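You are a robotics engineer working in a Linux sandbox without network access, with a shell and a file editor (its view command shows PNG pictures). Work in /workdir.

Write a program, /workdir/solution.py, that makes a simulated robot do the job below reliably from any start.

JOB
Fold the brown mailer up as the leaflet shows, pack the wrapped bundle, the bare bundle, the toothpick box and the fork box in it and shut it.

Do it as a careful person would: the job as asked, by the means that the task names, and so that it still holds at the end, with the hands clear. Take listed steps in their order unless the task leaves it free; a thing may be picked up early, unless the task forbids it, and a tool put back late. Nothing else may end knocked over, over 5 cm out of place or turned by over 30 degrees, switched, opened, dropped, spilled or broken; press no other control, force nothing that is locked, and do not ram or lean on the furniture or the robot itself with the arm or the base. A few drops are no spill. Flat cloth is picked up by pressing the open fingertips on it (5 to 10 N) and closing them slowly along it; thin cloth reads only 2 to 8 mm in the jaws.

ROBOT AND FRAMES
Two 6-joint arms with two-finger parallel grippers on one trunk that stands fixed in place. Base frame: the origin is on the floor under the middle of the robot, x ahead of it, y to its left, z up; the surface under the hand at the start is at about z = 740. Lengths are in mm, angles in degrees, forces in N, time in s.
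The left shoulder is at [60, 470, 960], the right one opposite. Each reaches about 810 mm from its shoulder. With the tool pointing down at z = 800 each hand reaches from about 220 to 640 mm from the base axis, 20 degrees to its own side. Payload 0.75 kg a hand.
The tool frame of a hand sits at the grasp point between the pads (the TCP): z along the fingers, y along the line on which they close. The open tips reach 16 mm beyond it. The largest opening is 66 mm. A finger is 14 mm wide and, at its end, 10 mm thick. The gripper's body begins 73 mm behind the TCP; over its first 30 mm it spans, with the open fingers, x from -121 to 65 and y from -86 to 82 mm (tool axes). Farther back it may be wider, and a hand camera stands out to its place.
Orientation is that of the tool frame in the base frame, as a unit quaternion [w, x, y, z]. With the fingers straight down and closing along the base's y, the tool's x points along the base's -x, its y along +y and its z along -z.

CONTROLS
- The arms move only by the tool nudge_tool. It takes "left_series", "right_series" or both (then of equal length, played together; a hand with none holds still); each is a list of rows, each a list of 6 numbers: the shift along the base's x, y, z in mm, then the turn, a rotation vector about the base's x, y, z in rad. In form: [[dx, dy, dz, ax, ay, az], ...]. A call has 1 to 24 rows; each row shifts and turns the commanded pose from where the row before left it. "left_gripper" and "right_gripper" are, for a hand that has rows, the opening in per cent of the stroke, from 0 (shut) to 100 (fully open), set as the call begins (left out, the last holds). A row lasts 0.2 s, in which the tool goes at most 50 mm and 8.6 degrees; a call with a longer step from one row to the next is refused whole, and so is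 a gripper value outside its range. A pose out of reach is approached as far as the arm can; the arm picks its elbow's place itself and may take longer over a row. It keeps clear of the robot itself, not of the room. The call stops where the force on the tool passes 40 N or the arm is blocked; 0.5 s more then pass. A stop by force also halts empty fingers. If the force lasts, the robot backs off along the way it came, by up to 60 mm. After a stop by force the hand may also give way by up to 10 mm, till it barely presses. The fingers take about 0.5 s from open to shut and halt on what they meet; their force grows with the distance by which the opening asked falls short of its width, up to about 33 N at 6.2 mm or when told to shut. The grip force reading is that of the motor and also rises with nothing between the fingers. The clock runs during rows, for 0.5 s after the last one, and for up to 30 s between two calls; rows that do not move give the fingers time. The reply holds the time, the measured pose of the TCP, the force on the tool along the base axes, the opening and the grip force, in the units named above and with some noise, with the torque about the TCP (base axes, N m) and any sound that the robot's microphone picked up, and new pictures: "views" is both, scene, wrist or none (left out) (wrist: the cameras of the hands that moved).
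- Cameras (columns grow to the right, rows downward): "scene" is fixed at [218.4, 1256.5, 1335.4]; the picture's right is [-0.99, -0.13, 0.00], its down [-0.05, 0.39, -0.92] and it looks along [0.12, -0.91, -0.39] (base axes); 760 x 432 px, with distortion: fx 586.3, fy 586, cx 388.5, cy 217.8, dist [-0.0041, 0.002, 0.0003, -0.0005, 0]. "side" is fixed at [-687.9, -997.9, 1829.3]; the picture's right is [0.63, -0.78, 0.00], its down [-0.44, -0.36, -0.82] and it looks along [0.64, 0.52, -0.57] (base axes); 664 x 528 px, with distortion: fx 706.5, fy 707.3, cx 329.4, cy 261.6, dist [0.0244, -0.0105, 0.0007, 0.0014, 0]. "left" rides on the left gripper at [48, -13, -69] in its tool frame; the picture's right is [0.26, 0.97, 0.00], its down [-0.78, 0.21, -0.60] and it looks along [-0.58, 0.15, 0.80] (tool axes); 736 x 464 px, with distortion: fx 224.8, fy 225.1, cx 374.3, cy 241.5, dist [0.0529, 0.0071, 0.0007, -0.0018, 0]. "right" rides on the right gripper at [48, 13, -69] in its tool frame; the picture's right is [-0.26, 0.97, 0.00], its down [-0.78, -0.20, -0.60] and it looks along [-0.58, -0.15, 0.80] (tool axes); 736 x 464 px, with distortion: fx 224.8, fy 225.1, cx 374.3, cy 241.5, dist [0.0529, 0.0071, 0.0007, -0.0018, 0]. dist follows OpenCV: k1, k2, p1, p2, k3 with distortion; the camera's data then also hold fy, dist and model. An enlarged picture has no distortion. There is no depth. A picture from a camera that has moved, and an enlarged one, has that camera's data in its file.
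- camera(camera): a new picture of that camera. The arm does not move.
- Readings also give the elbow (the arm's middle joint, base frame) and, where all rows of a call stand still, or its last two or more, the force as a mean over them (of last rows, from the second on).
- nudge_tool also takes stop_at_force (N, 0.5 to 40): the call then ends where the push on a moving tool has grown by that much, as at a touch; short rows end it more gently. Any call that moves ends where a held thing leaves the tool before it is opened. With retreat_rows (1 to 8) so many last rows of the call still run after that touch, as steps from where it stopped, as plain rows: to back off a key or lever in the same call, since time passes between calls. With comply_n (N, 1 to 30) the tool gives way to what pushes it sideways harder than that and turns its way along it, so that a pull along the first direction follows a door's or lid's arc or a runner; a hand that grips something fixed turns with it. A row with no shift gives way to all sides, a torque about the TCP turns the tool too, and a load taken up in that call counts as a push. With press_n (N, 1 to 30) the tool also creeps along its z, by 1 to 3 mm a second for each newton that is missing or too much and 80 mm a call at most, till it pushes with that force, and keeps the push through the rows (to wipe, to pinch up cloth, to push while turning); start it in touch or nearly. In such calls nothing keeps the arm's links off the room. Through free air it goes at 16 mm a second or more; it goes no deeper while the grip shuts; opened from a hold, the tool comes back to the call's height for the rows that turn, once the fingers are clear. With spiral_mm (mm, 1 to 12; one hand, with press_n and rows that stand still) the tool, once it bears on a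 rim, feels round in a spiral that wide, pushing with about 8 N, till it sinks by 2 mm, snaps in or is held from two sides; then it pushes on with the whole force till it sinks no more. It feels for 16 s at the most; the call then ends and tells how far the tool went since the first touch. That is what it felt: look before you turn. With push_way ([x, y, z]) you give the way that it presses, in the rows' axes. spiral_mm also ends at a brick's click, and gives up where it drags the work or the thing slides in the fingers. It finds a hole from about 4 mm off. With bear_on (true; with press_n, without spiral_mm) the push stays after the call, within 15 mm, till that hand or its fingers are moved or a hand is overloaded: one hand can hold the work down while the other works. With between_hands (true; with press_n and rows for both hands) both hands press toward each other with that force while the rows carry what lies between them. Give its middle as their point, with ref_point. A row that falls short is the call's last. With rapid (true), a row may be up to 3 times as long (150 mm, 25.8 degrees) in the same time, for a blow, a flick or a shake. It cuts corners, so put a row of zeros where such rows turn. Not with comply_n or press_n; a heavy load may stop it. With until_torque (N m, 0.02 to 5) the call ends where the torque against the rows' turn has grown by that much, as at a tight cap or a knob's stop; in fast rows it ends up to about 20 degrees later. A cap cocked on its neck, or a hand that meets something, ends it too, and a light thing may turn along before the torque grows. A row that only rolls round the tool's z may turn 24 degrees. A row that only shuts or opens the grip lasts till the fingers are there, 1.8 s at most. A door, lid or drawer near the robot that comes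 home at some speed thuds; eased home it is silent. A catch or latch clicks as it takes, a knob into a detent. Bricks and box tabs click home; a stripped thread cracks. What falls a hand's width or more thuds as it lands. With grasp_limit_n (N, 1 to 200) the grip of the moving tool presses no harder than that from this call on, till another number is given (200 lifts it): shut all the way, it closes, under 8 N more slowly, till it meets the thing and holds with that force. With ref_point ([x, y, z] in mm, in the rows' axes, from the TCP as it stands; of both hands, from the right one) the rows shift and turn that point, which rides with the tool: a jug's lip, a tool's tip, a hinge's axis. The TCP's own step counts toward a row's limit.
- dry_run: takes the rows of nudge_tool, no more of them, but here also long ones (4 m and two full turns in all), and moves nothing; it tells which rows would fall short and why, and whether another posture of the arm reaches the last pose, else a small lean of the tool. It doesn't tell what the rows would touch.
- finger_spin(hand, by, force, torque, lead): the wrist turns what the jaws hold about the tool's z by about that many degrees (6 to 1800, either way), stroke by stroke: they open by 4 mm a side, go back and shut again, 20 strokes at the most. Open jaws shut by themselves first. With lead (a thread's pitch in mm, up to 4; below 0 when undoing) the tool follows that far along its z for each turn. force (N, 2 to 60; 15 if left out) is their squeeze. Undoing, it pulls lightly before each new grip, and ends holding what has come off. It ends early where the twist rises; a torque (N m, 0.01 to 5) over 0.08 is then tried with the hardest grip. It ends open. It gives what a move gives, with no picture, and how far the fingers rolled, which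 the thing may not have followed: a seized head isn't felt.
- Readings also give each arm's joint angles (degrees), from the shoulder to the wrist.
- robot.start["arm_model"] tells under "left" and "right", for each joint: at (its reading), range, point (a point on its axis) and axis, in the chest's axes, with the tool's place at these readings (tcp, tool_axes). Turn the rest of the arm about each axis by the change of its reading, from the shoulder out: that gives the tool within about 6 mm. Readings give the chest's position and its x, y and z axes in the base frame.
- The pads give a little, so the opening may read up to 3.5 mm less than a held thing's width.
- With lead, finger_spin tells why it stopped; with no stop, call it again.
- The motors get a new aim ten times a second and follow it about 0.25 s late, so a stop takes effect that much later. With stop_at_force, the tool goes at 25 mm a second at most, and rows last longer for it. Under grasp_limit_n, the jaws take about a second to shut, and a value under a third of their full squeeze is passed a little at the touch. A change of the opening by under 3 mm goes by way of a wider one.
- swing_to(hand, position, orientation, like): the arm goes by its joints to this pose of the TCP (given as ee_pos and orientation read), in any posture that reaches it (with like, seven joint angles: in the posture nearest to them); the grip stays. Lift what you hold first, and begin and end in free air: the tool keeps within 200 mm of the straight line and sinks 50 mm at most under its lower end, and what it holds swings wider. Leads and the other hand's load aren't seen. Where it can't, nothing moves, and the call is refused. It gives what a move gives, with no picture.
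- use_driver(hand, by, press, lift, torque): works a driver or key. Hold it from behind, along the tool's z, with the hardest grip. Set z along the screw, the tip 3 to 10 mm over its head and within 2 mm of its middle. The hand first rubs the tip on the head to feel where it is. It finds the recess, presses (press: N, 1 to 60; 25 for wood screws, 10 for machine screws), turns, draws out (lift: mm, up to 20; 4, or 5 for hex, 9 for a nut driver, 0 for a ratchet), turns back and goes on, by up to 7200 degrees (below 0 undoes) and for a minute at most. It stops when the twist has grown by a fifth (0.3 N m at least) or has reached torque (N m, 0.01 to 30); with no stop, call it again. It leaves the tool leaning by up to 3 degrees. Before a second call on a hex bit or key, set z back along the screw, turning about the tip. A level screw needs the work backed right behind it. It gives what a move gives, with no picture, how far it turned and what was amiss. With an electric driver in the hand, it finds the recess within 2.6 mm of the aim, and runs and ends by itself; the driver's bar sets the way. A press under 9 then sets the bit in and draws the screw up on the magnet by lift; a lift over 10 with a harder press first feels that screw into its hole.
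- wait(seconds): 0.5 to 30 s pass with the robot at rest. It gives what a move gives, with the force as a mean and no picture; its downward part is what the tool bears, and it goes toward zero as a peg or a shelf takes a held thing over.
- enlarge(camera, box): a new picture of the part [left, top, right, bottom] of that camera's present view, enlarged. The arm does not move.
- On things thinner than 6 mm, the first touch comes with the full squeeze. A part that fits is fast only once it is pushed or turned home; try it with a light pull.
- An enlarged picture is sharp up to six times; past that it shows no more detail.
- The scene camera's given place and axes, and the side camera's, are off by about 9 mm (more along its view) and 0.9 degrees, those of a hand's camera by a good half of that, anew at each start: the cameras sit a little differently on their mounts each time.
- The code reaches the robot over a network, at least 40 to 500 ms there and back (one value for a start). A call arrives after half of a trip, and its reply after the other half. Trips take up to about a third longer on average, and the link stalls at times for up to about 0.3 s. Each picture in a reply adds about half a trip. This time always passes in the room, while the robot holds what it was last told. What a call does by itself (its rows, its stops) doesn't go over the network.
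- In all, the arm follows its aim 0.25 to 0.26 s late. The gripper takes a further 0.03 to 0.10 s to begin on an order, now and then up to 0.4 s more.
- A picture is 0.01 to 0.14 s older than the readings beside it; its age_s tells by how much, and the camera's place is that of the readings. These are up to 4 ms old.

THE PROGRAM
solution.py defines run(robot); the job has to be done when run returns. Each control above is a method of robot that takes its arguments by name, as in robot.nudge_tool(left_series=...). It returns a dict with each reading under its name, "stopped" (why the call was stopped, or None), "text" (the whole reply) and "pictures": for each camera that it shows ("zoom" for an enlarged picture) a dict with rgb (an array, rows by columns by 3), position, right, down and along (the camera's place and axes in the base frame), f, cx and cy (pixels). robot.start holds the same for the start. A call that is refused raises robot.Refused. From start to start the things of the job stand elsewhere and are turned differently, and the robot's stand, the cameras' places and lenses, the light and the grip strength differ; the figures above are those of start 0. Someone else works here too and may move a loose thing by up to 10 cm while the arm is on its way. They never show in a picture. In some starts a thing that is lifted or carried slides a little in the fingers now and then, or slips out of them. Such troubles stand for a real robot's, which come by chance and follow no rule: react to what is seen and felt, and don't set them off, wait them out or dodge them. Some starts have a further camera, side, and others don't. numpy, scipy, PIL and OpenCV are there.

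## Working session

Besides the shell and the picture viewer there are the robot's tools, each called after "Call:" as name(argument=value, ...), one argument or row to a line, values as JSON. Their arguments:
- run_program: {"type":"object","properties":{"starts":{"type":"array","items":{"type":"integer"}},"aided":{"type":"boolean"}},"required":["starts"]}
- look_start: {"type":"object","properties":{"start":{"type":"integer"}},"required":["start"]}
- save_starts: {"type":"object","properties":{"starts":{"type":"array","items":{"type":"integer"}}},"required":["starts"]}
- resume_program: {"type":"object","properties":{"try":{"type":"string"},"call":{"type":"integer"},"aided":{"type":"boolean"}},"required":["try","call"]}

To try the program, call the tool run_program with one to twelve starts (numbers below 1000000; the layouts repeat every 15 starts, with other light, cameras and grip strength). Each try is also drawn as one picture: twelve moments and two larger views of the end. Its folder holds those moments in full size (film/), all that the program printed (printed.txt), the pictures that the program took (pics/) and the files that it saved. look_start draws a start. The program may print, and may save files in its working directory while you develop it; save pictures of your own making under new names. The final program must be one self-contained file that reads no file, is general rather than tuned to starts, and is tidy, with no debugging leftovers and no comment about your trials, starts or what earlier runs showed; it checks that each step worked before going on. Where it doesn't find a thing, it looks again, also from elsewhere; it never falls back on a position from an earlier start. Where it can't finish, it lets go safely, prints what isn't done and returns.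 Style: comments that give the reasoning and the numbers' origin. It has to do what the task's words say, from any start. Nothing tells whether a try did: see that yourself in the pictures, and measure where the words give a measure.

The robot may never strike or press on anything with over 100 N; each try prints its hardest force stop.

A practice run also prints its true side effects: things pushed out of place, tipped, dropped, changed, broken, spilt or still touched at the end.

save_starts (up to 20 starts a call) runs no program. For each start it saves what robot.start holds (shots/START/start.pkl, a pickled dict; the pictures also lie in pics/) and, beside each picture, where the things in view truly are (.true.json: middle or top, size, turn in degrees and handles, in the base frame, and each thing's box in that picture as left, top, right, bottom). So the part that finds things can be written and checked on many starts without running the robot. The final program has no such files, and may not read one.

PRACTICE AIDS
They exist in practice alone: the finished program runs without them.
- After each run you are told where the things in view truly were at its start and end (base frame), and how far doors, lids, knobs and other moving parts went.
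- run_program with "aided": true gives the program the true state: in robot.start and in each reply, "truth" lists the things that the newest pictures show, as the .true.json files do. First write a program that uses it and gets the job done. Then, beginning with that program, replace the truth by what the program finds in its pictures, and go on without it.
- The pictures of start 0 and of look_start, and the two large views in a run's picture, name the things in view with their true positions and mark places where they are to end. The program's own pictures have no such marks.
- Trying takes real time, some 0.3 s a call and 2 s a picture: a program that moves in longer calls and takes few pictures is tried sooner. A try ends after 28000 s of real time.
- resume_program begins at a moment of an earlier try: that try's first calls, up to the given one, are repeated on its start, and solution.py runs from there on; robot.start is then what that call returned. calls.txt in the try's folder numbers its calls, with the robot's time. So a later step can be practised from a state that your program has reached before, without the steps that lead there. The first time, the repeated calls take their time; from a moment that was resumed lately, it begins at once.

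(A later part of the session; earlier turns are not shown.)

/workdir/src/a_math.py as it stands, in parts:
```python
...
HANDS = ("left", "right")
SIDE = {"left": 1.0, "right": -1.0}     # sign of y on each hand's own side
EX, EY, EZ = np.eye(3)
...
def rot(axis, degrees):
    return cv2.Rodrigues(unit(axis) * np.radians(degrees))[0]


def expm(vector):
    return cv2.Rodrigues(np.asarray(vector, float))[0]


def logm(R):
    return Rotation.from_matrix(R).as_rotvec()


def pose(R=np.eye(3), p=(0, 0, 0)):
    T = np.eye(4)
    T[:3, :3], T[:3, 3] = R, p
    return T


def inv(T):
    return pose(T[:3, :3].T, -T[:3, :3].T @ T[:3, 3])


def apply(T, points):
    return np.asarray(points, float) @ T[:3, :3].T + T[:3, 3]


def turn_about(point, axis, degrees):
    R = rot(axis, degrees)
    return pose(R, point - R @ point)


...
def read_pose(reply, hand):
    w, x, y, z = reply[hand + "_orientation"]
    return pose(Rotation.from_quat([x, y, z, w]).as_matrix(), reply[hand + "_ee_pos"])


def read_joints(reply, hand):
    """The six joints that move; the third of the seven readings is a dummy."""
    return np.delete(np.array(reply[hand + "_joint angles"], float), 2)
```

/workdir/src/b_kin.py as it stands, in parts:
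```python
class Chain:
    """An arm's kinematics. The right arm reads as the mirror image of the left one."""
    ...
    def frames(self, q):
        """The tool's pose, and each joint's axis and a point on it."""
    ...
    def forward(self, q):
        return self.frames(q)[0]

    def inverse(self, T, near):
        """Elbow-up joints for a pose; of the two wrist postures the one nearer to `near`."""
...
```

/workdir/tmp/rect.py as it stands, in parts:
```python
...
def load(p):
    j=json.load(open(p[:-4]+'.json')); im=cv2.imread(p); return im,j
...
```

```bash
cd /workdir; ls runs/005_start8 | head; cat > tmp/plot.py <<'E'
import numpy as np, cv2
def scatter(panels, path, cols=3, W=420, H=260):
    ims=[]
    for title, series in panels:
        im=np.full((H,W,3),255,np.uint8)
        xs=np.concatenate([np.ravel(s[0]) for s in series]); ys=np.concatenate([np.ravel(s[1]) for s in series])
        x0,x1,y0,y1=xs.min(),xs.max(),ys.min(),ys.max()
        f=lambda x,y:(int(40+(x-x0)/(x1-x0+1e-9)*(W-50)),int(H-20-(y-y0)/(y1-y0+1e-9)*(H-45)))
        cv2.line(im,f(x0,0),f(x1,0),(200,200,200)); cv2.line(im,f(0,y0),f(0,y1),(200,200,200))
        cs=[(255,0,0),(0,0,255),(0,160,0),(0,160,200),(200,0,200),(100,100,100)]
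        for k,s in enumerate(series):
            for x,y in zip(s[0],s[1]): cv2.circle(im,f(x,y),2,cs[k%6],-1)
        cv2.putText(im,title,(45,14),0,0.45,(0,0,0)); 
        for t,p in (('%.1f'%y1,(0,28)),('%.1f'%y0,(0,H-20)),('%.1f'%x0,(35,H-4)),('%.1f'%x1,(W-45,H-4))): cv2.putText(im,t,p,0,0.4,(0,0,0))
        ims.append(im)
    while len(ims)%cols: ims.append(np.full((H,W,3),255,np.uint8))
    cv2.imwrite(path,np.vstack([np.hstack(ims[i:i+cols]) for i in range(0,len(ims),cols)]))
E
cat > tmp/t2.py <<'E'
import pickle,sys
sys.path.insert(0,'tmp'); from plot import scatter
exec(open('src/a_math.py').read()+open('src/b_kin.py').read())
S=[]
for st in (8,2,5):
    s,log=pickle.load(open(f'runs/005_start{st}/log.pkl','rb'))
    for h in HANDS:
        c=Chain(s,h); qp=read_joints(s,h); D=[];E=[]
        for path,r in log:
            q=read_joints(r,h); qc=c.inverse(path[h][-1],q)
            D.append(np.clip(q-qp,-5,5)); E.append(qc-q); qp=q
        S.append((np.array(D),np.array(E)))
scatter([('j%d lag vs move'%j,[(D[:,j],E[:,j]) for D,E in S]) for j in range(6)],'tmp/p.png')
E
python3 tmp/t2.py
```

```text
calls.txt
film
film.png
log.pkl
pics
printed.txt
solution.py
```

View /workdir/tmp/p.png

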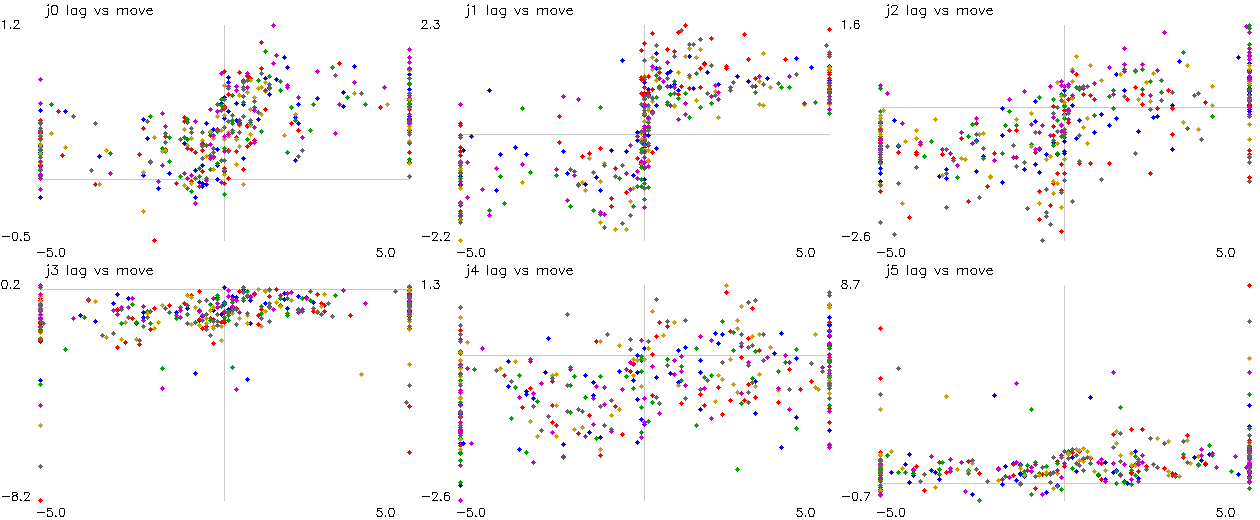

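```bash
cd /workdir; cat > tmp/t3.py <<'E'
import pickle,sys
sys.path.insert(0,'tmp'); from plot import scatter
exec(open('src/a_math.py').read()+open('src/b_kin.py').read())
np.set_printoptions(precision=2,suppress=True,linewidth=200)
S=[]
for st in (8,2,5):
    s,log=pickle.load(open(f'runs/005_start{st}/log.pkl','rb'))
    for h in HANDS:
        c=Chain(s,h); qp=read_joints(s,h); D=[];E=[];Tq=[];Q=[];Pe=[]
        for path,r in log:
            q=read_joints(r,h); qc=c.inverse(path[h][-1],q)
            T,ax,pt=c.frames(q); F=np.array(r[h+'_ft_force']); M=np.array(r[h+'_torque'])
            tau=(np.cross(ax,(T[:3,3]-pt)/1000)@F+ax@M)
            D.append(np.clip(q-qp,-5,5)); E.append(qc-q); qp=q; Tq.append(-tau); Q.append(q)
        S.append((np.array(D),np.array(E),np.array(Tq),np.array(Q)))
scatter([('j%d lag vs tau'%j,[(Tq[:,j],np.clip(E[:,j],-2.5,2.5)) for D,E,Tq,Q in S]) for j in range(6)]+[('j%d tau vs move'%j,[(D[:,j],Tq[:,j]) for D,E,Tq,Q in S]) for j in range(6)],'tmp/p.png')
D,E,Tq,Q=S[0]
for k in range(15): print(Q[k],E[k],Tq[k])
E
python3 tmp/t3.py
```

```text
[ 33.   12.8 116.9  20.1  52.7 -45.9] [ 0.54  1.22 -0.08 -0.92 -1.61  0.86] [-0.42  2.15  2.48 -0.52  0.26  0.02]
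[ 33.   13.6 116.9  21.3  52.7 -46.5] [ 0.64  1.13 -0.5  -0.56 -1.26  0.67] [-0.45  0.19 -1.68  0.18 -1.01  0.03]
[ 31.4  13.6 119.2  20.7  50.5 -48.1] [ 0.37  0.01 -0.05 -1.05 -1.63  0.71] [ 0.36  0.53  2.89 -0.39  1.27 -0.06]
[ 40.6 -10.4 132.7  32.3  41.4 -21.9] [ 1.02 -0.55  0.37 -1.05 -1.79  1.6 ] [ 0.89 -0.12  3.4  -0.18  1.76  0.11]
[ 42.3 -12.6 134.3  28.8  39.9 -16.5] [ 0.88 -0.34  0.33 -1.26 -1.41  1.41] [ 1.17 -0.39  2.96 -0.15  1.75 -0.04]
[ 42.6 -10.9 131.9  29.9  39.8 -17.7] [ 0.6   1.3  -0.65 -0.58 -1.17  0.36] [-0.46 -0.59 -3.72  0.54 -1.86  0.06]
[26.6 22.2 87.  22.8 86.3  5.4] [ 0.12  1.09 -1.31 -0.57  0.56  0.03] [-1.49 -0.72 -4.14  0.2  -2.43  0.04]
[26.2 23.1 87.4 21.8 86.1  5.2] [ 0.37  0.93 -0.27 -0.74 -0.31 -0.09] [-0.08  1.7   1.49 -0.55 -0.14 -0.01]
[26.2 23.8 86.7 23.8 86.   6.8] [ 0.48  1.02 -1.29 -0.3  -0.09  0.07] [-0.74 -0.8  -3.99  0.71 -2.62  0.04]
[46.7 21.7 96.6 -6.  66.3 26.7] [ 0.49 -0.8  -0.34 -1.01 -0.2   0.81] [-0.05  0.49  4.24  0.13  2.46  0.02]
[47.1 21.4 96.9 -6.2 66.3 27.8] [ 0.45 -0.85 -0.62 -0.72  0.13  0.88] [-0.29 -0.14  3.41 -0.03  2.25  0.  ]
[47.1 22.  93.7 -4.  68.4 23.7] [ 0.06  1.28 -1.4  -0.33  0.39  0.31] [-0.15 -1.23 -4.34 -0.2  -2.27 -0.05]
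[ 34.2  16.  108.9   8.9  45.3 -11.8] [ 0.15 -1.05 -0.03 -0.66 -0.89  0.55] [-0.27 -0.18  3.78 -0.27  2.17  0.01]
[ 32.1  16.8 106.7   9.6  46.2 -16. ] [ 0.33  1.05 -0.98 -1.32 -0.48  1.27] [-0.24 -0.6  -3.5   0.17 -1.76 -0.  ]
[ 35.6  12.8 113.7   4.1  40.5  -8.2] [ 0.89 -1.15  0.27 -2.05 -1.08  2.47] [ 0.57 -0.43  3.57  0.03  2.05 -0.03]
```

View /workdir/tmp/p.png

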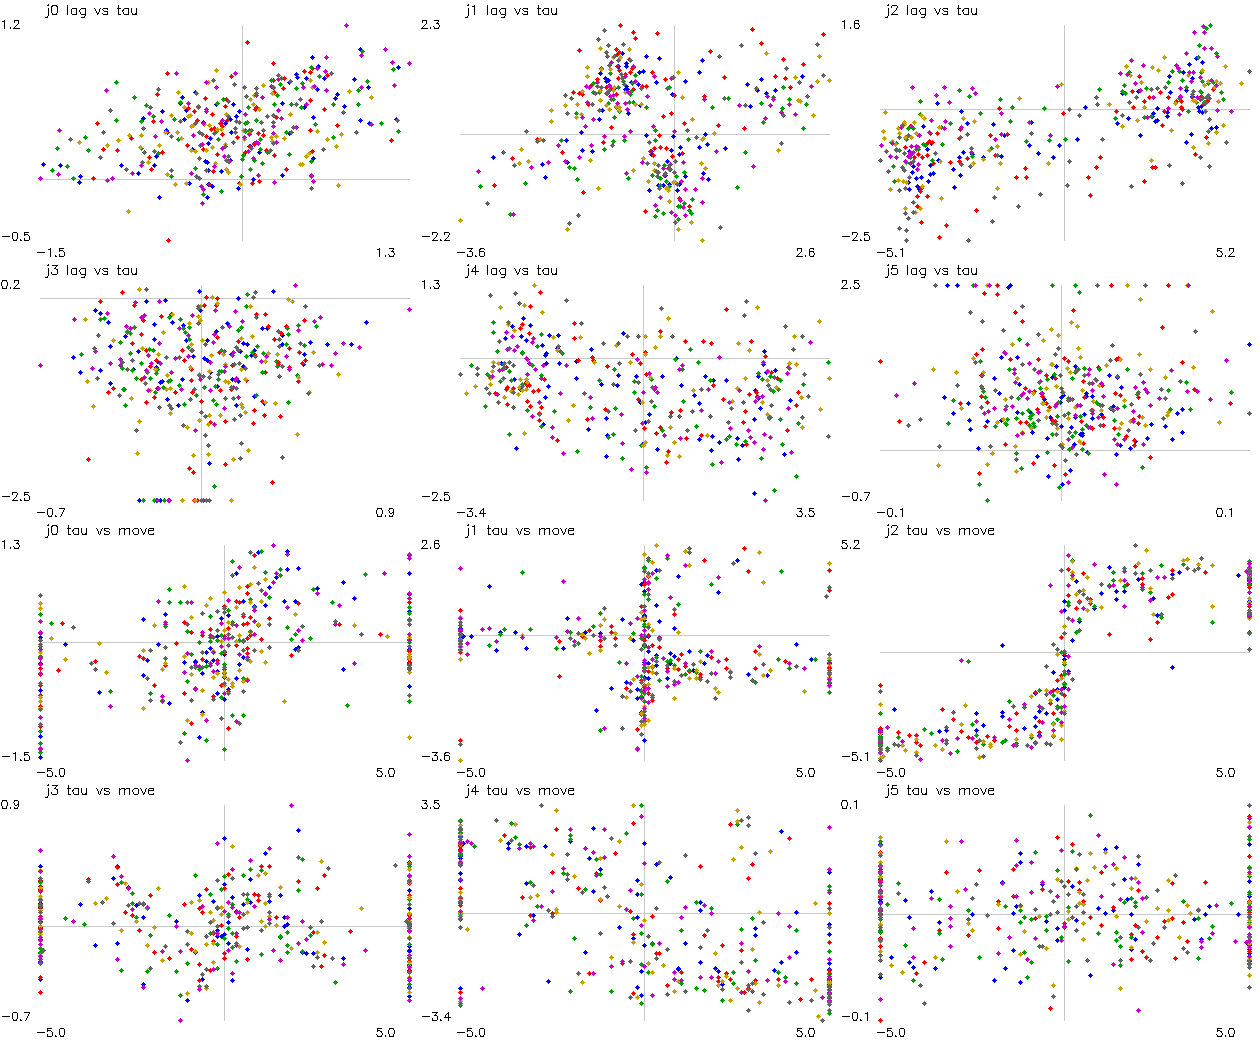

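```bash
cd /workdir; cat > tmp/t4.py <<'E'
import pickle,sys
from scipy.optimize import least_squares
sys.path.insert(0,'tmp'); from plot import scatter
exec(open('src/a_math.py').read()+open('src/b_kin.py').read())
np.set_printoptions(precision=2,suppress=True,linewidth=200)
S=[]
for st in (8,2,5):
    s,log=pickle.load(open(f'runs/005_start{st}/log.pkl','rb'))
    for h in HANDS:
        c=Chain(s,h); q0=read_joints(s,h)
        Q=np.array([read_joints(r,h) for p,r in log]); D=np.diff(np.vstack([q0,Q]),axis=0)
        R0=read_pose(s,h)[:3,:3]
        # last direction of each joint along the path
        SG=[]; qp=q0
        for (p,r),q in zip(log,Q):
            qs=[c.inverse(T,q) for T in p[h][-3:]]; SG.append(np.sign(qs[-1]-qs[-2]))
        SG=np.array(SG)
        good=(np.abs(D)>0.5)&(np.sign(D)==SG)
        def lag(x):
            return np.array([c.inverse(pose(p[h][-1][:3,:3]@expm(np.radians(x[3:6])),p[h][-1][:3,3]+x[:3]),q)-q for (p,r),q in zip(log,Q)])
        def res(x): 
            return ((lag(x)-SG*x[6:12]-np.array([0,x[12],x[13],0,x[14],0]))*good).ravel()
        o=least_squares(res,np.zeros(15),loss='soft_l1',f_scale=0.2); x=o.x
        print(st,h,x[:3],x[3:6],np.degrees(logm(R0.T@np.diag([-1.,1,-1]))),'d',x[6:12],'b',x[12:],'rms',np.sqrt((o.fun.reshape(-1,6)**2).sum(0)/good.sum(0)))
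        reach=np.array([np.hypot(*(c.forward(q)[:2,3]-c.shoulder[:2])) for q in Q])
        S.append((np.clip(D,-5,5),np.clip(lag(x),-2.5,2.5),reach,good,Q))
scatter([('j%d lag vs move'%j,[(D[:,j],E[:,j]) for D,E,_,_,_ in S]) for j in range(6)]+[('j%d lag vs reach'%j,[(re[g[:,j]],E[g[:,j],j]) for D,E,re,g,Q in S]) for j in (1,2,4)],'tmp/p.png')
E
python3 tmp/t4.py
```

```text
8 left [-1.28  1.2   8.85] [ 0.87 -0.56 -0.04] [ 0.46 -0.34 -0.11] d [0.24 0.95 0.51 0.23 0.33 0.24] b [-1.16 -0.24  0.13] rms [0.09 0.16 0.2  0.22 0.2  0.27]
8 right [-0.95 -1.36 12.03] [-1.03 -0.82  0.04] [-0.57 -0.34  0.  ] d [0.24 1.05 0.56 0.25 0.31 0.21] b [-1.3  -0.42  0.34] rms [0.14 0.24 0.24 0.29 0.21 0.38]
2 left [ 1.26 -0.54  7.69] [ 0.86 -0.54 -0.06] [ 0.57 -0.46 -0.11] d [0.16 1.04 0.54 0.23 0.34 0.26] b [-0.94 -0.47  0.03] rms [0.1  0.21 0.19 0.18 0.24 0.23]
2 right [-0.68  0.21  9.49] [-0.94 -0.8  -0.14] [-0.57 -0.46  0.23] d [0.22 1.15 0.59 0.25 0.35 0.24] b [-1.31 -0.28  0.22] rms [0.09 0.23 0.29 0.21 0.21 0.29]
5 left [ 1.06 -0.67  8.21] [ 0.83 -0.68  0.1 ] [ 0.46 -0.57  0.  ] d [0.24 1.   0.58 0.23 0.3  0.25] b [-1.05 -0.35  0.09] rms [0.13 0.21 0.23 0.19 0.26 0.24]
5 right [-1.49 -2.18  9.22] [-1.   -0.57 -0.05] [-0.57 -0.34  0.11] d [0.19 1.17 0.67 0.25 0.32 0.25] b [-1.34 -0.15  0.15] rms [0.14 0.26 0.36 0.23 0.23 0.31]
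```

View /workdir/tmp/p.png

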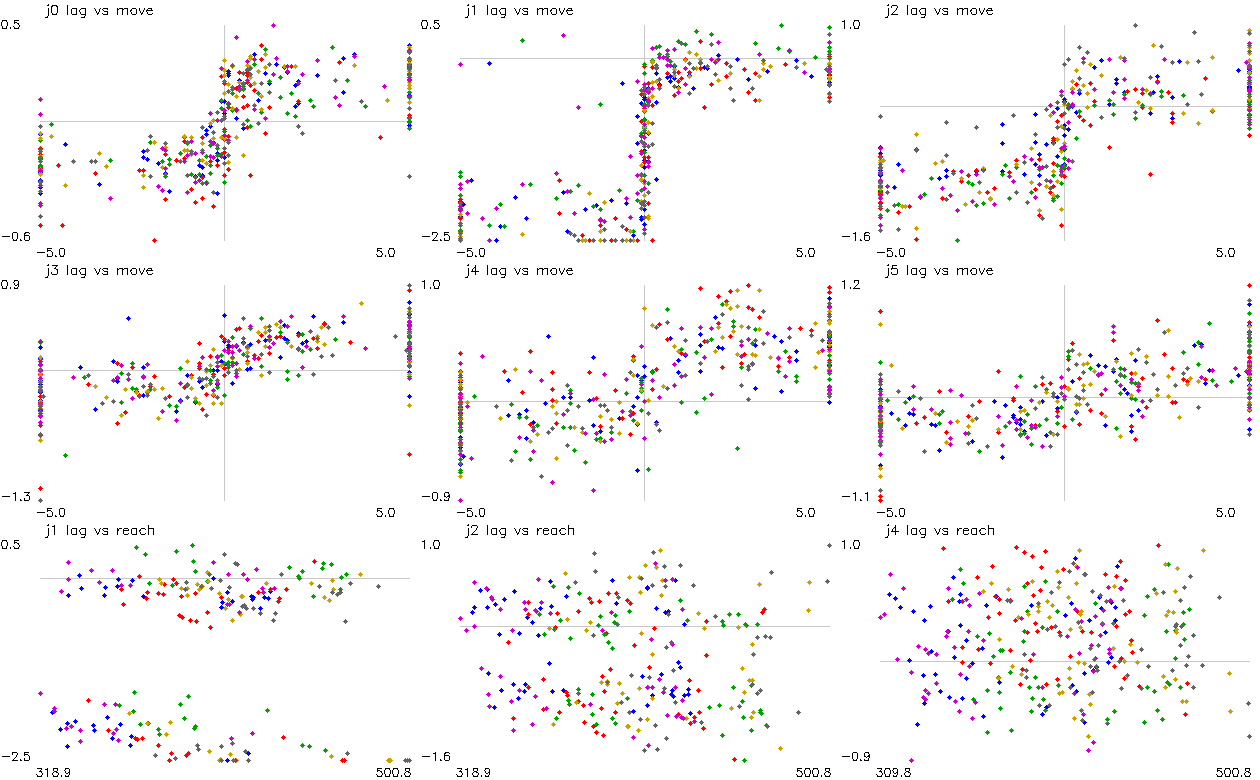

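```bash
cd /workdir; cat > src/c_mailer.py <<'E'


# ---------------------------------------------------------------------------
# The mailer. Its frame: origin in the middle of the floor panel's underside, X toward the lid,
# Y to the left, Z up. All sizes (mm) were measured on rectified pictures of the flat blank.
# ---------------------------------------------------------------------------
CARD = 3.0
HALF_DEPTH, HALF_LENGTH, WALL = 55.5, 137.2, 56.8      # between the creases
LID_X, TUCK_X, TUCK_END = 112.3, 220.4, 272.0
EAR_Y, WING_Y, TOP_Y, INNER_Y, INNER_END = 133.8, 126.2, 194.4, 201.0, 255.0


def both_halves(points):
    return points + [(x, -y) for x, y in points[::-1]]


def die_cut():
    """name: (parent, point on the crease, way from the crease into the panel, outline)."""
    ear = [(58.0, EAR_Y), (58.0, 180.5), (61.5, 184.5), (94.0, 184.5), (109.0, 160.0), (110.5, EAR_Y)]
    wing = [(113.5, WING_Y), (115.5, 134.0), (121.5, 144.0), (131.0, 154.0), (144.5, 164.0), (161.0, 174.0),
            (197.0, 174.0), (213.0, WING_Y)]
    panels = {
        "floor": (None, None, None, both_halves([(-HALF_DEPTH, HALF_LENGTH), (HALF_DEPTH, HALF_LENGTH)])),
        "front": ("floor", (-HALF_DEPTH, 0), (-1, 0), both_halves(
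            [(-101.0, 0.1), (-104.0, 8.0), (-112.0, 11.0), (-112.0, EAR_Y), (-HALF_DEPTH, EAR_Y)])),
        "back": ("floor", (HALF_DEPTH, 0), (1, 0), both_halves([(HALF_DEPTH, EAR_Y), (LID_X, EAR_Y)])),
        "lid": ("back", (LID_X, 0), (1, 0), both_halves([(LID_X, WING_Y), (TUCK_X, WING_Y)])),
        "tuck": ("lid", (TUCK_X, 0), (1, 0), both_halves(
            [(TUCK_X, 122.5), (251.0, 122.0), (261.5, 119.0), (269.0, 111.5), (TUCK_END, 101.0)])),
    }
    for hand, s in SIDE.items():
        for name, parent, y, outline in (
                ("front ear", "front", EAR_Y, [(-x, y) for x, y in ear]),
                ("back ear", "back", EAR_Y, ear),
                ("wing", "lid", WING_Y, wing),
                ("outer", "floor", HALF_LENGTH, [(-56.3, HALF_LENGTH), (-56.3, TOP_Y), (56.3, TOP_Y), (56.3, HALF_LENGTH)]),
                ("top", hand + " outer", TOP_Y, [(-52.5, TOP_Y), (-52.5, INNER_Y), (52.5, INNER_Y), (52.5, TOP_Y)]),
                ("inner", hand + " top", INNER_Y, [(-52.5, INNER_Y), (-50.8, INNER_END), (50.8, INNER_END), (52.5, INNER_Y)])):
            panels[f"{hand} {name}"] = (parent, (0, s * y), (0, s), [(a, s * b) for a, b in outline])
    return panels


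PANELS = die_cut()
NAMES = list(PANELS)
HINGES = NAMES[1:]
MAP_ORIGIN, MAP_SCALE = np.array([-130.0, -280.0]), 2


def panel_map():
    """The flat blank as a raster of panel numbers (-1: no card)."""
    raster = np.full((560 * MAP_SCALE, 420 * MAP_SCALE), -1, np.int16)
    for k, name in enumerate(NAMES):
        corners = (np.array(PANELS[name][3]) - MAP_ORIGIN) * MAP_SCALE
        cv2.fillPoly(raster, [np.round(corners).astype(np.int32)], k)
    return raster


PANEL_MAP = panel_map()


def panel_at(flat):
    cell = np.round(np.clip((flat[..., :2] - MAP_ORIGIN) * MAP_SCALE, 0, np.array(PANEL_MAP.shape[::-1]) - 1))
    cell = cell.astype(int)
    return PANEL_MAP[cell[..., 1], cell[..., 0]]


def panel_poses(frame, angles):
    """For each panel the pose that takes its flat coordinates (z = 0 in mid-card) to the base frame."""
    poses = {"floor": frame @ pose(p=(0, 0, CARD / 2))}
    for name in HINGES:
        parent, point, way, _ = PANELS[name]
        poses[name] = poses[parent] @ turn_about(np.append(point, 0.0), np.cross(np.append(way, 0), EZ),
                                                 angles.get(name, 0.0))
    return poses


def edge_samples(spacing=7.0):
    """Points along every panel's rim: panel number, flat place, outward normal, and whether it is a cut edge."""
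    rows = []
    for k, name in enumerate(NAMES):
        corners = np.array(PANELS[name][3], float)
        for a, b in zip(corners, np.roll(corners, -1, 0)):
            length = np.linalg.norm(b - a)
            if length < 6:
                continue
            normal = np.array([b[1] - a[1], a[0] - b[0]]) / length
            if panel_at((a + b) / 2 + 1.5 * normal) == k:
                normal = -normal
            count = max(1, int(length / spacing))
            for s in (np.arange(count) + 0.5) / count:
                point = a + s * (b - a)
                beyond = panel_at(point + 1.2 * normal)
                joined = beyond >= 0 and (PANELS[NAMES[beyond]][0] == name or PANELS[name][0] == NAMES[beyond])
                rows.append([k, *point, *normal, not joined])
    return np.array(rows)


RIM = edge_samples()
E
cat > src/d_view.py <<'E'


# ---------------------------------------------------------------------------
# Pictures
# ---------------------------------------------------------------------------
class View:
    """One picture, made free of distortion, with its camera's pose (x right, y down, z along)."""

    def __init__(self, picture):
        rgb = np.ascontiguousarray(picture["rgb"], np.uint8)
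        self.K = np.array([[picture["f"], 0, picture["cx"]], [0, picture.get("fy", picture["f"]), picture["cy"]], [0, 0, 1]])
        if picture.get("dist") is not None:
            rgb = cv2.undistort(rgb, self.K, np.array(picture["dist"], float))
        axes = np.array([picture["right"], picture["down"], picture["along"]], float).T
        self.given = pose(Rotation.from_matrix(axes).as_matrix(), picture["position"])
        self.pose = self.given
        self.rgb = rgb
        self.size = np.array(rgb.shape[1::-1])
        # Logarithms turn shade and colour cast into plain offsets; the 6 tames the grain in the dark.
        log = np.log(cv2.GaussianBlur(rgb.astype(np.float32), (0, 0), 0.7) + 6)
        self.light = log.mean(2)
        self.warm = log[..., 0] - log[..., 2]
        self.green = log[..., 1] - (log[..., 0] + log[..., 2]) / 2

    def project(self, points, camera=None):
        c = apply(inv(self.pose if camera is None else camera), points)
        depth = np.maximum(c[..., 2:], 1.0)
        return c[..., :2] / depth * self.K[[0, 1], [0, 1]] + self.K[:2, 2], c[..., 2]

    def rays(self, pixels):
        xy = (np.asarray(pixels, float) - self.K[:2, 2]) / self.K[[0, 1], [0, 1]]
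        return np.concatenate([xy, np.ones_like(xy[..., :1])], -1) @ self.pose[:3, :3].T

    def on_plane(self, pixels, z):
        rays = self.rays(pixels)
        return self.pose[:3, 3] + rays * ((z - self.pose[2, 3]) / rays[..., 2:])

    def inside(self, pixels, border=0):
        return ((pixels >= border) & (pixels <= self.size - 1 - border)).all(-1)


def sample(image, pixels):
    pixels = np.asarray(pixels, np.float32)
    flat = pixels.reshape(-1, pixels.shape[-2], 2)
    return cv2.remap(image, flat[..., 0], flat[..., 1], cv2.INTER_LINEAR,
                     borderMode=cv2.BORDER_REPLICATE).reshape(pixels.shape[:-1] + image.shape[2:])


def cast(poses, origin, rays):
    """For rays from one origin: the first panel hit (-1: none), and at what multiple of the ray."""
    first = np.full(rays.shape[:-1], -1)
    reach = np.full(rays.shape[:-1], np.inf)
    for k, name in enumerate(NAMES):
        T = poses[name]
        o, d = (origin - T[:3, 3]) @ T[:3, :3], rays @ T[:3, :3]
        t = -o[2] / np.where(np.abs(d[..., 2]) < 1e-9, 1e-9, d[..., 2])
        hit = (t > 0) & (t < reach) & (panel_at(o + t[..., None] * d) == k)
        first[hit], reach[hit] = k, t[hit]
    return first, reach
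E
cat > tmp/util.py <<'E'
import json, glob, pickle, sys
sys.path.insert(0,'/workdir/tmp')
for _f in sorted(glob.glob('/workdir/src/[a-y]_*.py')): exec(compile(open(_f).read(),_f,'exec'))
np.set_printoptions(precision=2,suppress=True,linewidth=200)
def loadpic(p):
    j=json.load(open(p[:-4]+'.json')); j['rgb']=cv2.imread(p)[...,::-1]; return j
def true_frame(things):
    T={t['name']:t for t in things}
    c=np.array(T['brown mailer']['centre'][:2]); yaw=np.radians(T['brown mailer']['yaw']+90)
    F={'left inner wall':(0,201),'right inner wall':(0,-201),'left outer wall':(0,137.2),'right outer wall':(0,-137.2),'left wall top':(0,194.4),'right wall top':(0,-194.4),'front wall':(-55.5,0),'back wall':(55.5,0),'left front ear':(-84.7,133.8),'right front ear':(-84.7,-133.8),'left back ear':(84.7,133.8),'right back ear':(84.7,-133.8)}
    A=[(0,0)];B=[c]
    for n,p in F.items():
        if 'brown mailer '+n in T: A.append(p);B.append(T['brown mailer '+n]['pivot'][:2])
    A=np.array(A,float);B=np.array(B,float); a=A-A.mean(0); b=B-B.mean(0)
    yaw=np.arctan2((a[:,0]*b[:,1]-a[:,1]*b[:,0]).sum(),(a*b).sum()); R=rot(EZ,np.degrees(yaw))
    return pose(R,np.append(B.mean(0)-R[:2,:2]@A.mean(0),740))
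def draw(view,frame,angles,im=None,col=(0,255,0),scale=1):
    if im is None: im=cv2.resize(np.ascontiguousarray(view.rgb[...,::-1]),None,fx=scale,fy=scale,interpolation=cv2.INTER_CUBIC)
    P=panel_poses(frame,angles)
    for n in NAMES:
        c=np.array(PANELS[n][3],float); pts=np.concatenate([np.linspace(a,b,12) for a,b in zip(c,np.roll(c,-1,0))])
        W=apply(P[n],np.c_[pts,np.zeros(len(pts))]); uv,d=view.project(W)
        k,t=cast(P,view.pose[:3,3],W-view.pose[:3,3]); vis=(t>0.985)&(d>5)
        uv=(uv+0.5)*scale-0.5
        for i in range(len(uv)-1):
            if vis[i] and vis[i+1] and np.abs(uv[i:i+2]).max()<5000: cv2.line(im,tuple(np.round(uv[i]*8).astype(int)),tuple(np.round(uv[i+1]*8).astype(int)),col,1,cv2.LINE_AA,3)
    return im
def tile(ims,cols,path,w=None):
    w=w or ims[0].shape[1]; h=int(ims[0].shape[0]*w/ims[0].shape[1])
    def fit(m):
        k=min(w/m.shape[1],h/m.shape[0]); m=cv2.resize(m,(int(m.shape[1]*k),int(m.shape[0]*k)),interpolation=cv2.INTER_AREA); o=np.zeros((h,w,3),np.uint8); o[:m.shape[0],:m.shape[1]]=m; return o
    ims=[fit(m) for m in ims]
    while len(ims)%cols: ims.append(np.zeros_like(ims[0]))
    cv2.imwrite(path,np.vstack([np.hstack(ims[i:i+cols]) for i in range(0,len(ims),cols)]))
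E
cat > tmp/t5.py <<'E'
exec(open('tmp/util.py').read())
ims=[]
for st in (8,2,5):
    s,log=pickle.load(open(f'runs/005_start{st}/log.pkl','rb')); F=true_frame(s['truth'])
    for k,h in ((0,'left'),(12,'right')):
        v=View(log[k][1]['pictures'][h]); ims.append(draw(v,F,{}))
        ims.append(cv2.applyColorMap(np.clip((v.warm+0.2)*230,0,255).astype(np.uint8),cv2.COLORMAP_JET))
tile(ims,4,'tmp/p.png',460)
E
python3 tmp/t5.py
```

```text
(no output)
```

View /workdir/tmp/p.png

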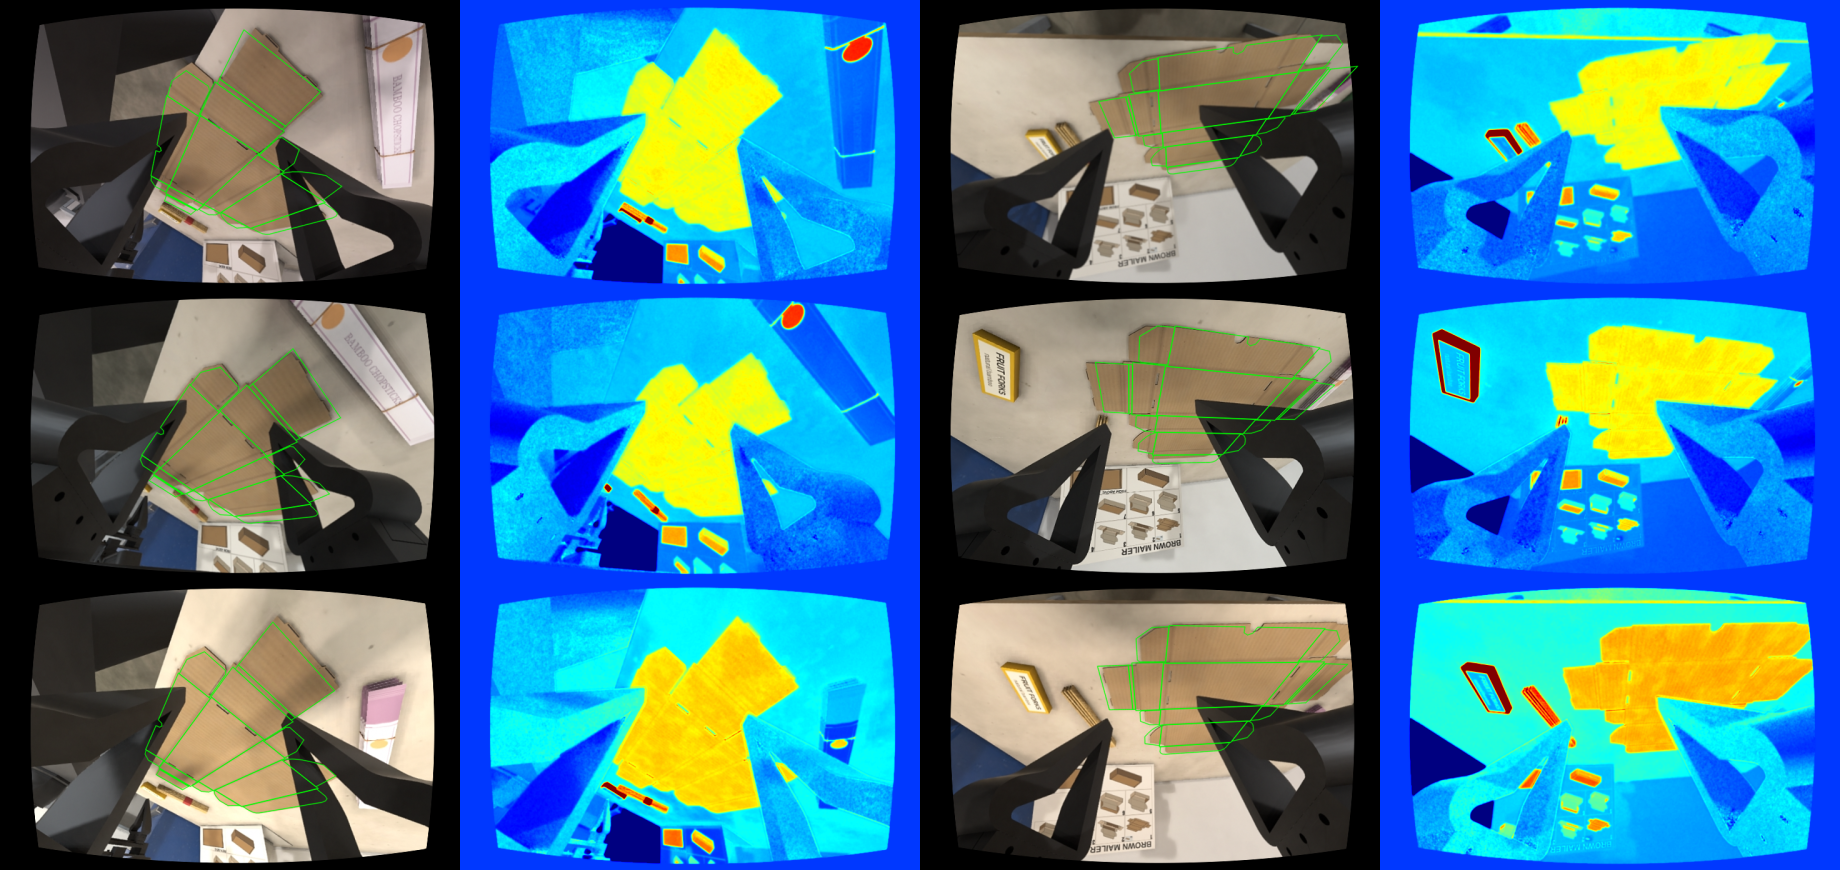

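```bash
cd /workdir; cat > src/e_fit.py <<'E'


def lineage(name):
    """The hinges that move a panel."""
    return [] if name == "floor" else lineage(PANELS[name][0]) + [name]


MOVED_BY = np.array([[hinge in lineage(name) for hinge in HINGES] for name in NAMES])


def outline_points(view, poses):
    """Rim points that the model shows against something other than card: panel, place, pixel, outward way."""
    panel = RIM[:, 0].astype(int)
    T = np.array([poses[name] for name in NAMES])[panel]
    mid = np.einsum("nij,nj->ni", T[:, :3, :2], RIM[:, 1:3]) + T[:, :3, 3]
    out = np.einsum("nij,nj->ni", T[:, :3, :2], RIM[:, 3:5])
    face = T[:, :3, 2]
    eye = view.pose[:3, 3]
    # The plane through the eye and the edge touches the card at whichever face lies farther out.
    across = np.cross(np.cross(face, out), mid - eye)
    across *= np.sign((across * out).sum(1, keepdims=True)) / np.linalg.norm(across, axis=1, keepdims=True)
    points = mid + face * np.sign((across * face).sum(1, keepdims=True)) * CARD / 2
    pixels, depth = view.project(points)
    way = (across @ view.pose[:3, :3])[:, :2]
    way /= np.linalg.norm(way, axis=1, keepdims=True) + 1e-9
    keep = (depth > 25) & view.inside(pixels, 4)
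    _, reach = cast(poses, eye, mid - 0.7 * out - eye)
    keep &= reach > 1 - 2.5 / np.maximum(depth, 1)
    behind, _ = cast(poses, eye, view.rays(np.stack([pixels + way * 3, pixels + way * 6])))
    keep &= (behind < 0).all(0)
    return panel[keep], points[keep], pixels[keep], way[keep]


def find_outline(view, pixels, way, span):
    """Along each normal: the offset (px) of the step from warm card to paler ground, and a 0..1 weight."""
    steps = np.arange(-span - 5, span + 6)
    where = pixels[:, None] + way[:, None] * steps[None, :, None]
    warm, light = sample(view.warm, where), sample(view.light, where)
    n = len(steps) - 10

    def band(values, first):
        return sum(values[:, first + k:first + k + n] for k in range(3)) / 3
    drop = band(warm, 1) - band(warm, 7)
    lit = np.minimum(band(light, 0), band(light, 8)) > view.dark
    slope = warm[:, 4:4 + n] - warm[:, 6:6 + n]
    score = np.where(lit & (drop > 0.18), slope, 0) * (1 - 0.5 * (steps[5:-5] / span) ** 2)
    best = np.clip(score.argmax(1), 1, n - 2)
    rows = np.arange(len(best))
    a, b, c = slope[rows, best - 1], slope[rows, best], slope[rows, best + 1]
    fine = np.clip(0.5 * (a - c) / np.minimum(a - 2 * b + c, -1e-6), -1, 1)
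    return steps[5:-5][best] + fine, (score[rows, best] > 0.04).astype(float)
E
sed -i 's/^        self.green = .*/&\n        self.dark = np.percentile(self.light, 90) - 1.15/' src/d_view.py
cat > tmp/t6.py <<'E'
exec(open('tmp/util.py').read())
def fitcam(v,F):
    P=panel_poses(F,{})
    for span in (30,24,16,10,6,4,3,3):
        k,W,uv,n=outline_points(v,P)
        off,w=find_outline(v,uv,n,span); tgt=uv+n*off[:,None]
        for it in range(4):
            c=apply(inv(v.pose),W); u,_=v.project(W); r=((tgt-u)*n).sum(1)
            g=np.c_[n*v.K[0,0]/c[:,2:],-(n*c[:,:2]).sum(1)*v.K[0,0]/c[:,2]**2]
            J=np.c_[-g,-np.cross(c,g)]
            ww=w/(1+(r/(0.25*span))**2)**2
            d=inv(v.given)@v.pose; x0=np.r_[d[:3,3],logm(d[:3,:3])]
            pr=np.r_[[1/15**2]*3,[1/0.07**2]*3]*max(1,(span/3)**2)
            H=J.T@(J*ww[:,None])+np.diag(pr); x=np.linalg.solve(H,J.T@(ww*r)-pr*x0)
            v.pose=v.pose@pose(expm(x[3:]),x[:3])
    return (ww>0.3).sum(),len(w),np.sqrt((ww*r*r).sum()/ww.sum()),H,(k,W,r,ww,c)
if __name__=='__main__':
  ims=[];out={}
  for st in (8,2,5):
    s,log=pickle.load(open(f'runs/005_start{st}/log.pkl','rb')); F=true_frame(s['truth'])
    for h in HANDS:
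        L=[]
        for k,(p,r) in enumerate(log):
            if h not in r.get('pictures',{}): continue
            v=View(r['pictures'][h]); a,b,rms,H,dd=fitcam(v,F)
            Tr=read_pose(r,h); M=inv(Tr)@v.given; Tt=v.pose@inv(M)
            if st==8: print(st,h,k,a,b,'%.2f'%rms,'dp',Tt[:3,3]-Tr[:3,3],'dr',np.degrees(logm(Tt[:3,:3]@Tr[:3,:3].T)))
            L.append((k,v.pose,H,a,b,rms,M))
            if k in (0,12): ims.append(draw(v,F,{}))
        out[st,h]=L
  pickle.dump(out,open('tmp/cams.pkl','wb'))
  tile(ims[:6],3,'tmp/p.png',600)
E
python3 tmp/t6.py
```

```text
8 left 0 116 237 0.27 dp [ 0.65 -0.4   3.73] dr [-1.62  1.92  4.64]
8 left 3 134 229 0.26 dp [0.66 0.15 3.08] dr [-1.62  2.66  3.8 ]
8 left 6 129 231 0.31 dp [-2.67 -0.49  8.11] dr [-1.81  1.48  3.17]
8 left 9 87 145 0.27 dp [-3.26  2.66  1.89] dr [-1.51  2.2   4.83]
8 left 12 84 191 0.27 dp [-2.62  2.55  2.23] dr [-1.53  2.3   4.56]
8 left 15 84 160 0.27 dp [-3.07  2.08  0.05] dr [-0.4   1.74  4.95]
8 left 18 73 136 0.27 dp [-3.74  1.36  0.56] dr [-1.13  1.8   5.2 ]
8 left 21 100 230 0.25 dp [0.25 0.63 2.23] dr [-0.83  2.17  4.54]
8 left 24 131 230 0.29 dp [-3.31 -0.38  4.41] dr [-1.62  2.37  3.33]
8 left 27 114 195 0.23 dp [3.26 1.19 3.44] dr [-1.69  2.59  4.32]
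8 left 30 115 196 0.23 dp [ 1.35 10.17 -1.3 ] dr [-1.9   2.09  5.69]
8 left 33 80 220 0.31 dp [-2.23 -1.1   3.58] dr [-0.74  1.39  4.25]
8 left 36 41 86 0.26 dp [-5.83 -2.53  0.05] dr [0.56 1.13 4.55]
8 left 39 123 230 0.30 dp [-2.48  2.99  0.09] dr [-1.17  2.21  4.22]
8 left 42 127 233 0.32 dp [-1.78 -0.02  7.47] dr [-1.26  1.51  3.22]
8 left 45 116 229 0.27 dp [-1.12  1.36 -0.14] dr [-1.07  2.7   4.31]
8 left 48 67 140 0.28 dp [-5.62  0.34  1.88] dr [-1.    0.85  4.3 ]
8 left 51 129 224 0.29 dp [ 3.91 -2.11  5.51] dr [-1.42  2.14  4.01]
8 left 54 111 202 0.28 dp [-2.51  2.25  1.8 ] dr [-1.67  2.21  4.24]
8 left 57 146 232 0.31 dp [-1.67 -0.08  3.29] dr [-1.83  2.29  4.08]
8 left 60 76 136 0.27 dp [-6.49  3.15 -2.73] dr [-2.1   1.55  3.46]
8 left 63 70 151 0.22 dp [-3.44  4.39 -1.83] dr [-1.29  2.16  5.49]
8 right 0 118 231 0.24 dp [-1.79  8.55  6.46] dr [ 2.87 -2.7  -1.12]
8 right 3 69 97 0.29 dp [-1.87  9.55  1.86] dr [ 3.26 -2.21 -0.24]
8 right 6 114 197 0.26 dp [-3.91  6.69 10.36] dr [ 2.63 -2.75 -1.33]
8 right 9 63 147 0.27 dp [-8.97  9.39  8.31] dr [ 3.38 -1.52  0.06]
8 right 12 140 230 0.24 dp [-8.79  8.38  9.  ] dr [ 3.42 -1.18 -0.16]
8 right 15 127 198 0.28 dp [-8.47  2.91 14.27] dr [ 3.48 -1.99 -0.98]
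8 right 18 121 232 0.25 dp [-7.97 10.03  8.44] dr [ 3.45 -2.29  0.06]
8 right 21 144 230 0.27 dp [-5.86  7.61 10.16] dr [ 2.81 -2.56 -0.21]
8 right 24 127 230 0.23 dp [-2.9   6.44  8.64] dr [ 3.14 -2.62 -1.35]
8 right 27 146 231 0.29 dp [-3.9   5.17  7.7 ] dr [ 2.14 -3.33 -1.15]
8 right 30 111 228 0.24 dp [-7.54 10.55  6.67] dr [ 3.68 -1.   -0.29]
8 right 33 156 229 0.29 dp [-3.01  8.25  2.54] dr [ 2.68 -3.37 -1.71]
8 right 36 71 119 0.27 dp [-6.88 12.8   2.51] dr [ 3.69 -0.95 -0.18]
8 right 39 132 229 0.27 dp [-2.08  8.56  4.5 ] dr [ 2.46 -3.12 -0.82]
8 right 42 58 112 0.29 dp [-6.09 11.79  7.39] dr [ 3.29 -0.94 -0.08]
8 right 45 121 229 0.24 dp [-4.24  9.89  5.68] dr [ 3.35 -1.96 -0.73]
8 right 48 163 232 0.27 dp [-2.69 -2.    9.29] dr [ 1.39 -2.99 -1.98]
8 right 51 137 228 0.30 dp [-6.13  9.54  7.68] dr [ 3.62 -2.02 -1.03]
8 right 54 124 231 0.25 dp [-5.01  9.67  6.87] dr [ 3.17 -2.3  -0.5 ]
8 right 57 122 223 0.26 dp [-5.68  7.99  9.74] dr [ 3.31 -2.51 -0.43]
8 right 60 69 139 0.25 dp [-11.31  11.54  11.19] dr [ 3.54 -0.19 -0.07]
8 right 63 100 182 0.23 dp [-2.6   9.8   6.15] dr [ 3.06 -2.39 -0.68]
```

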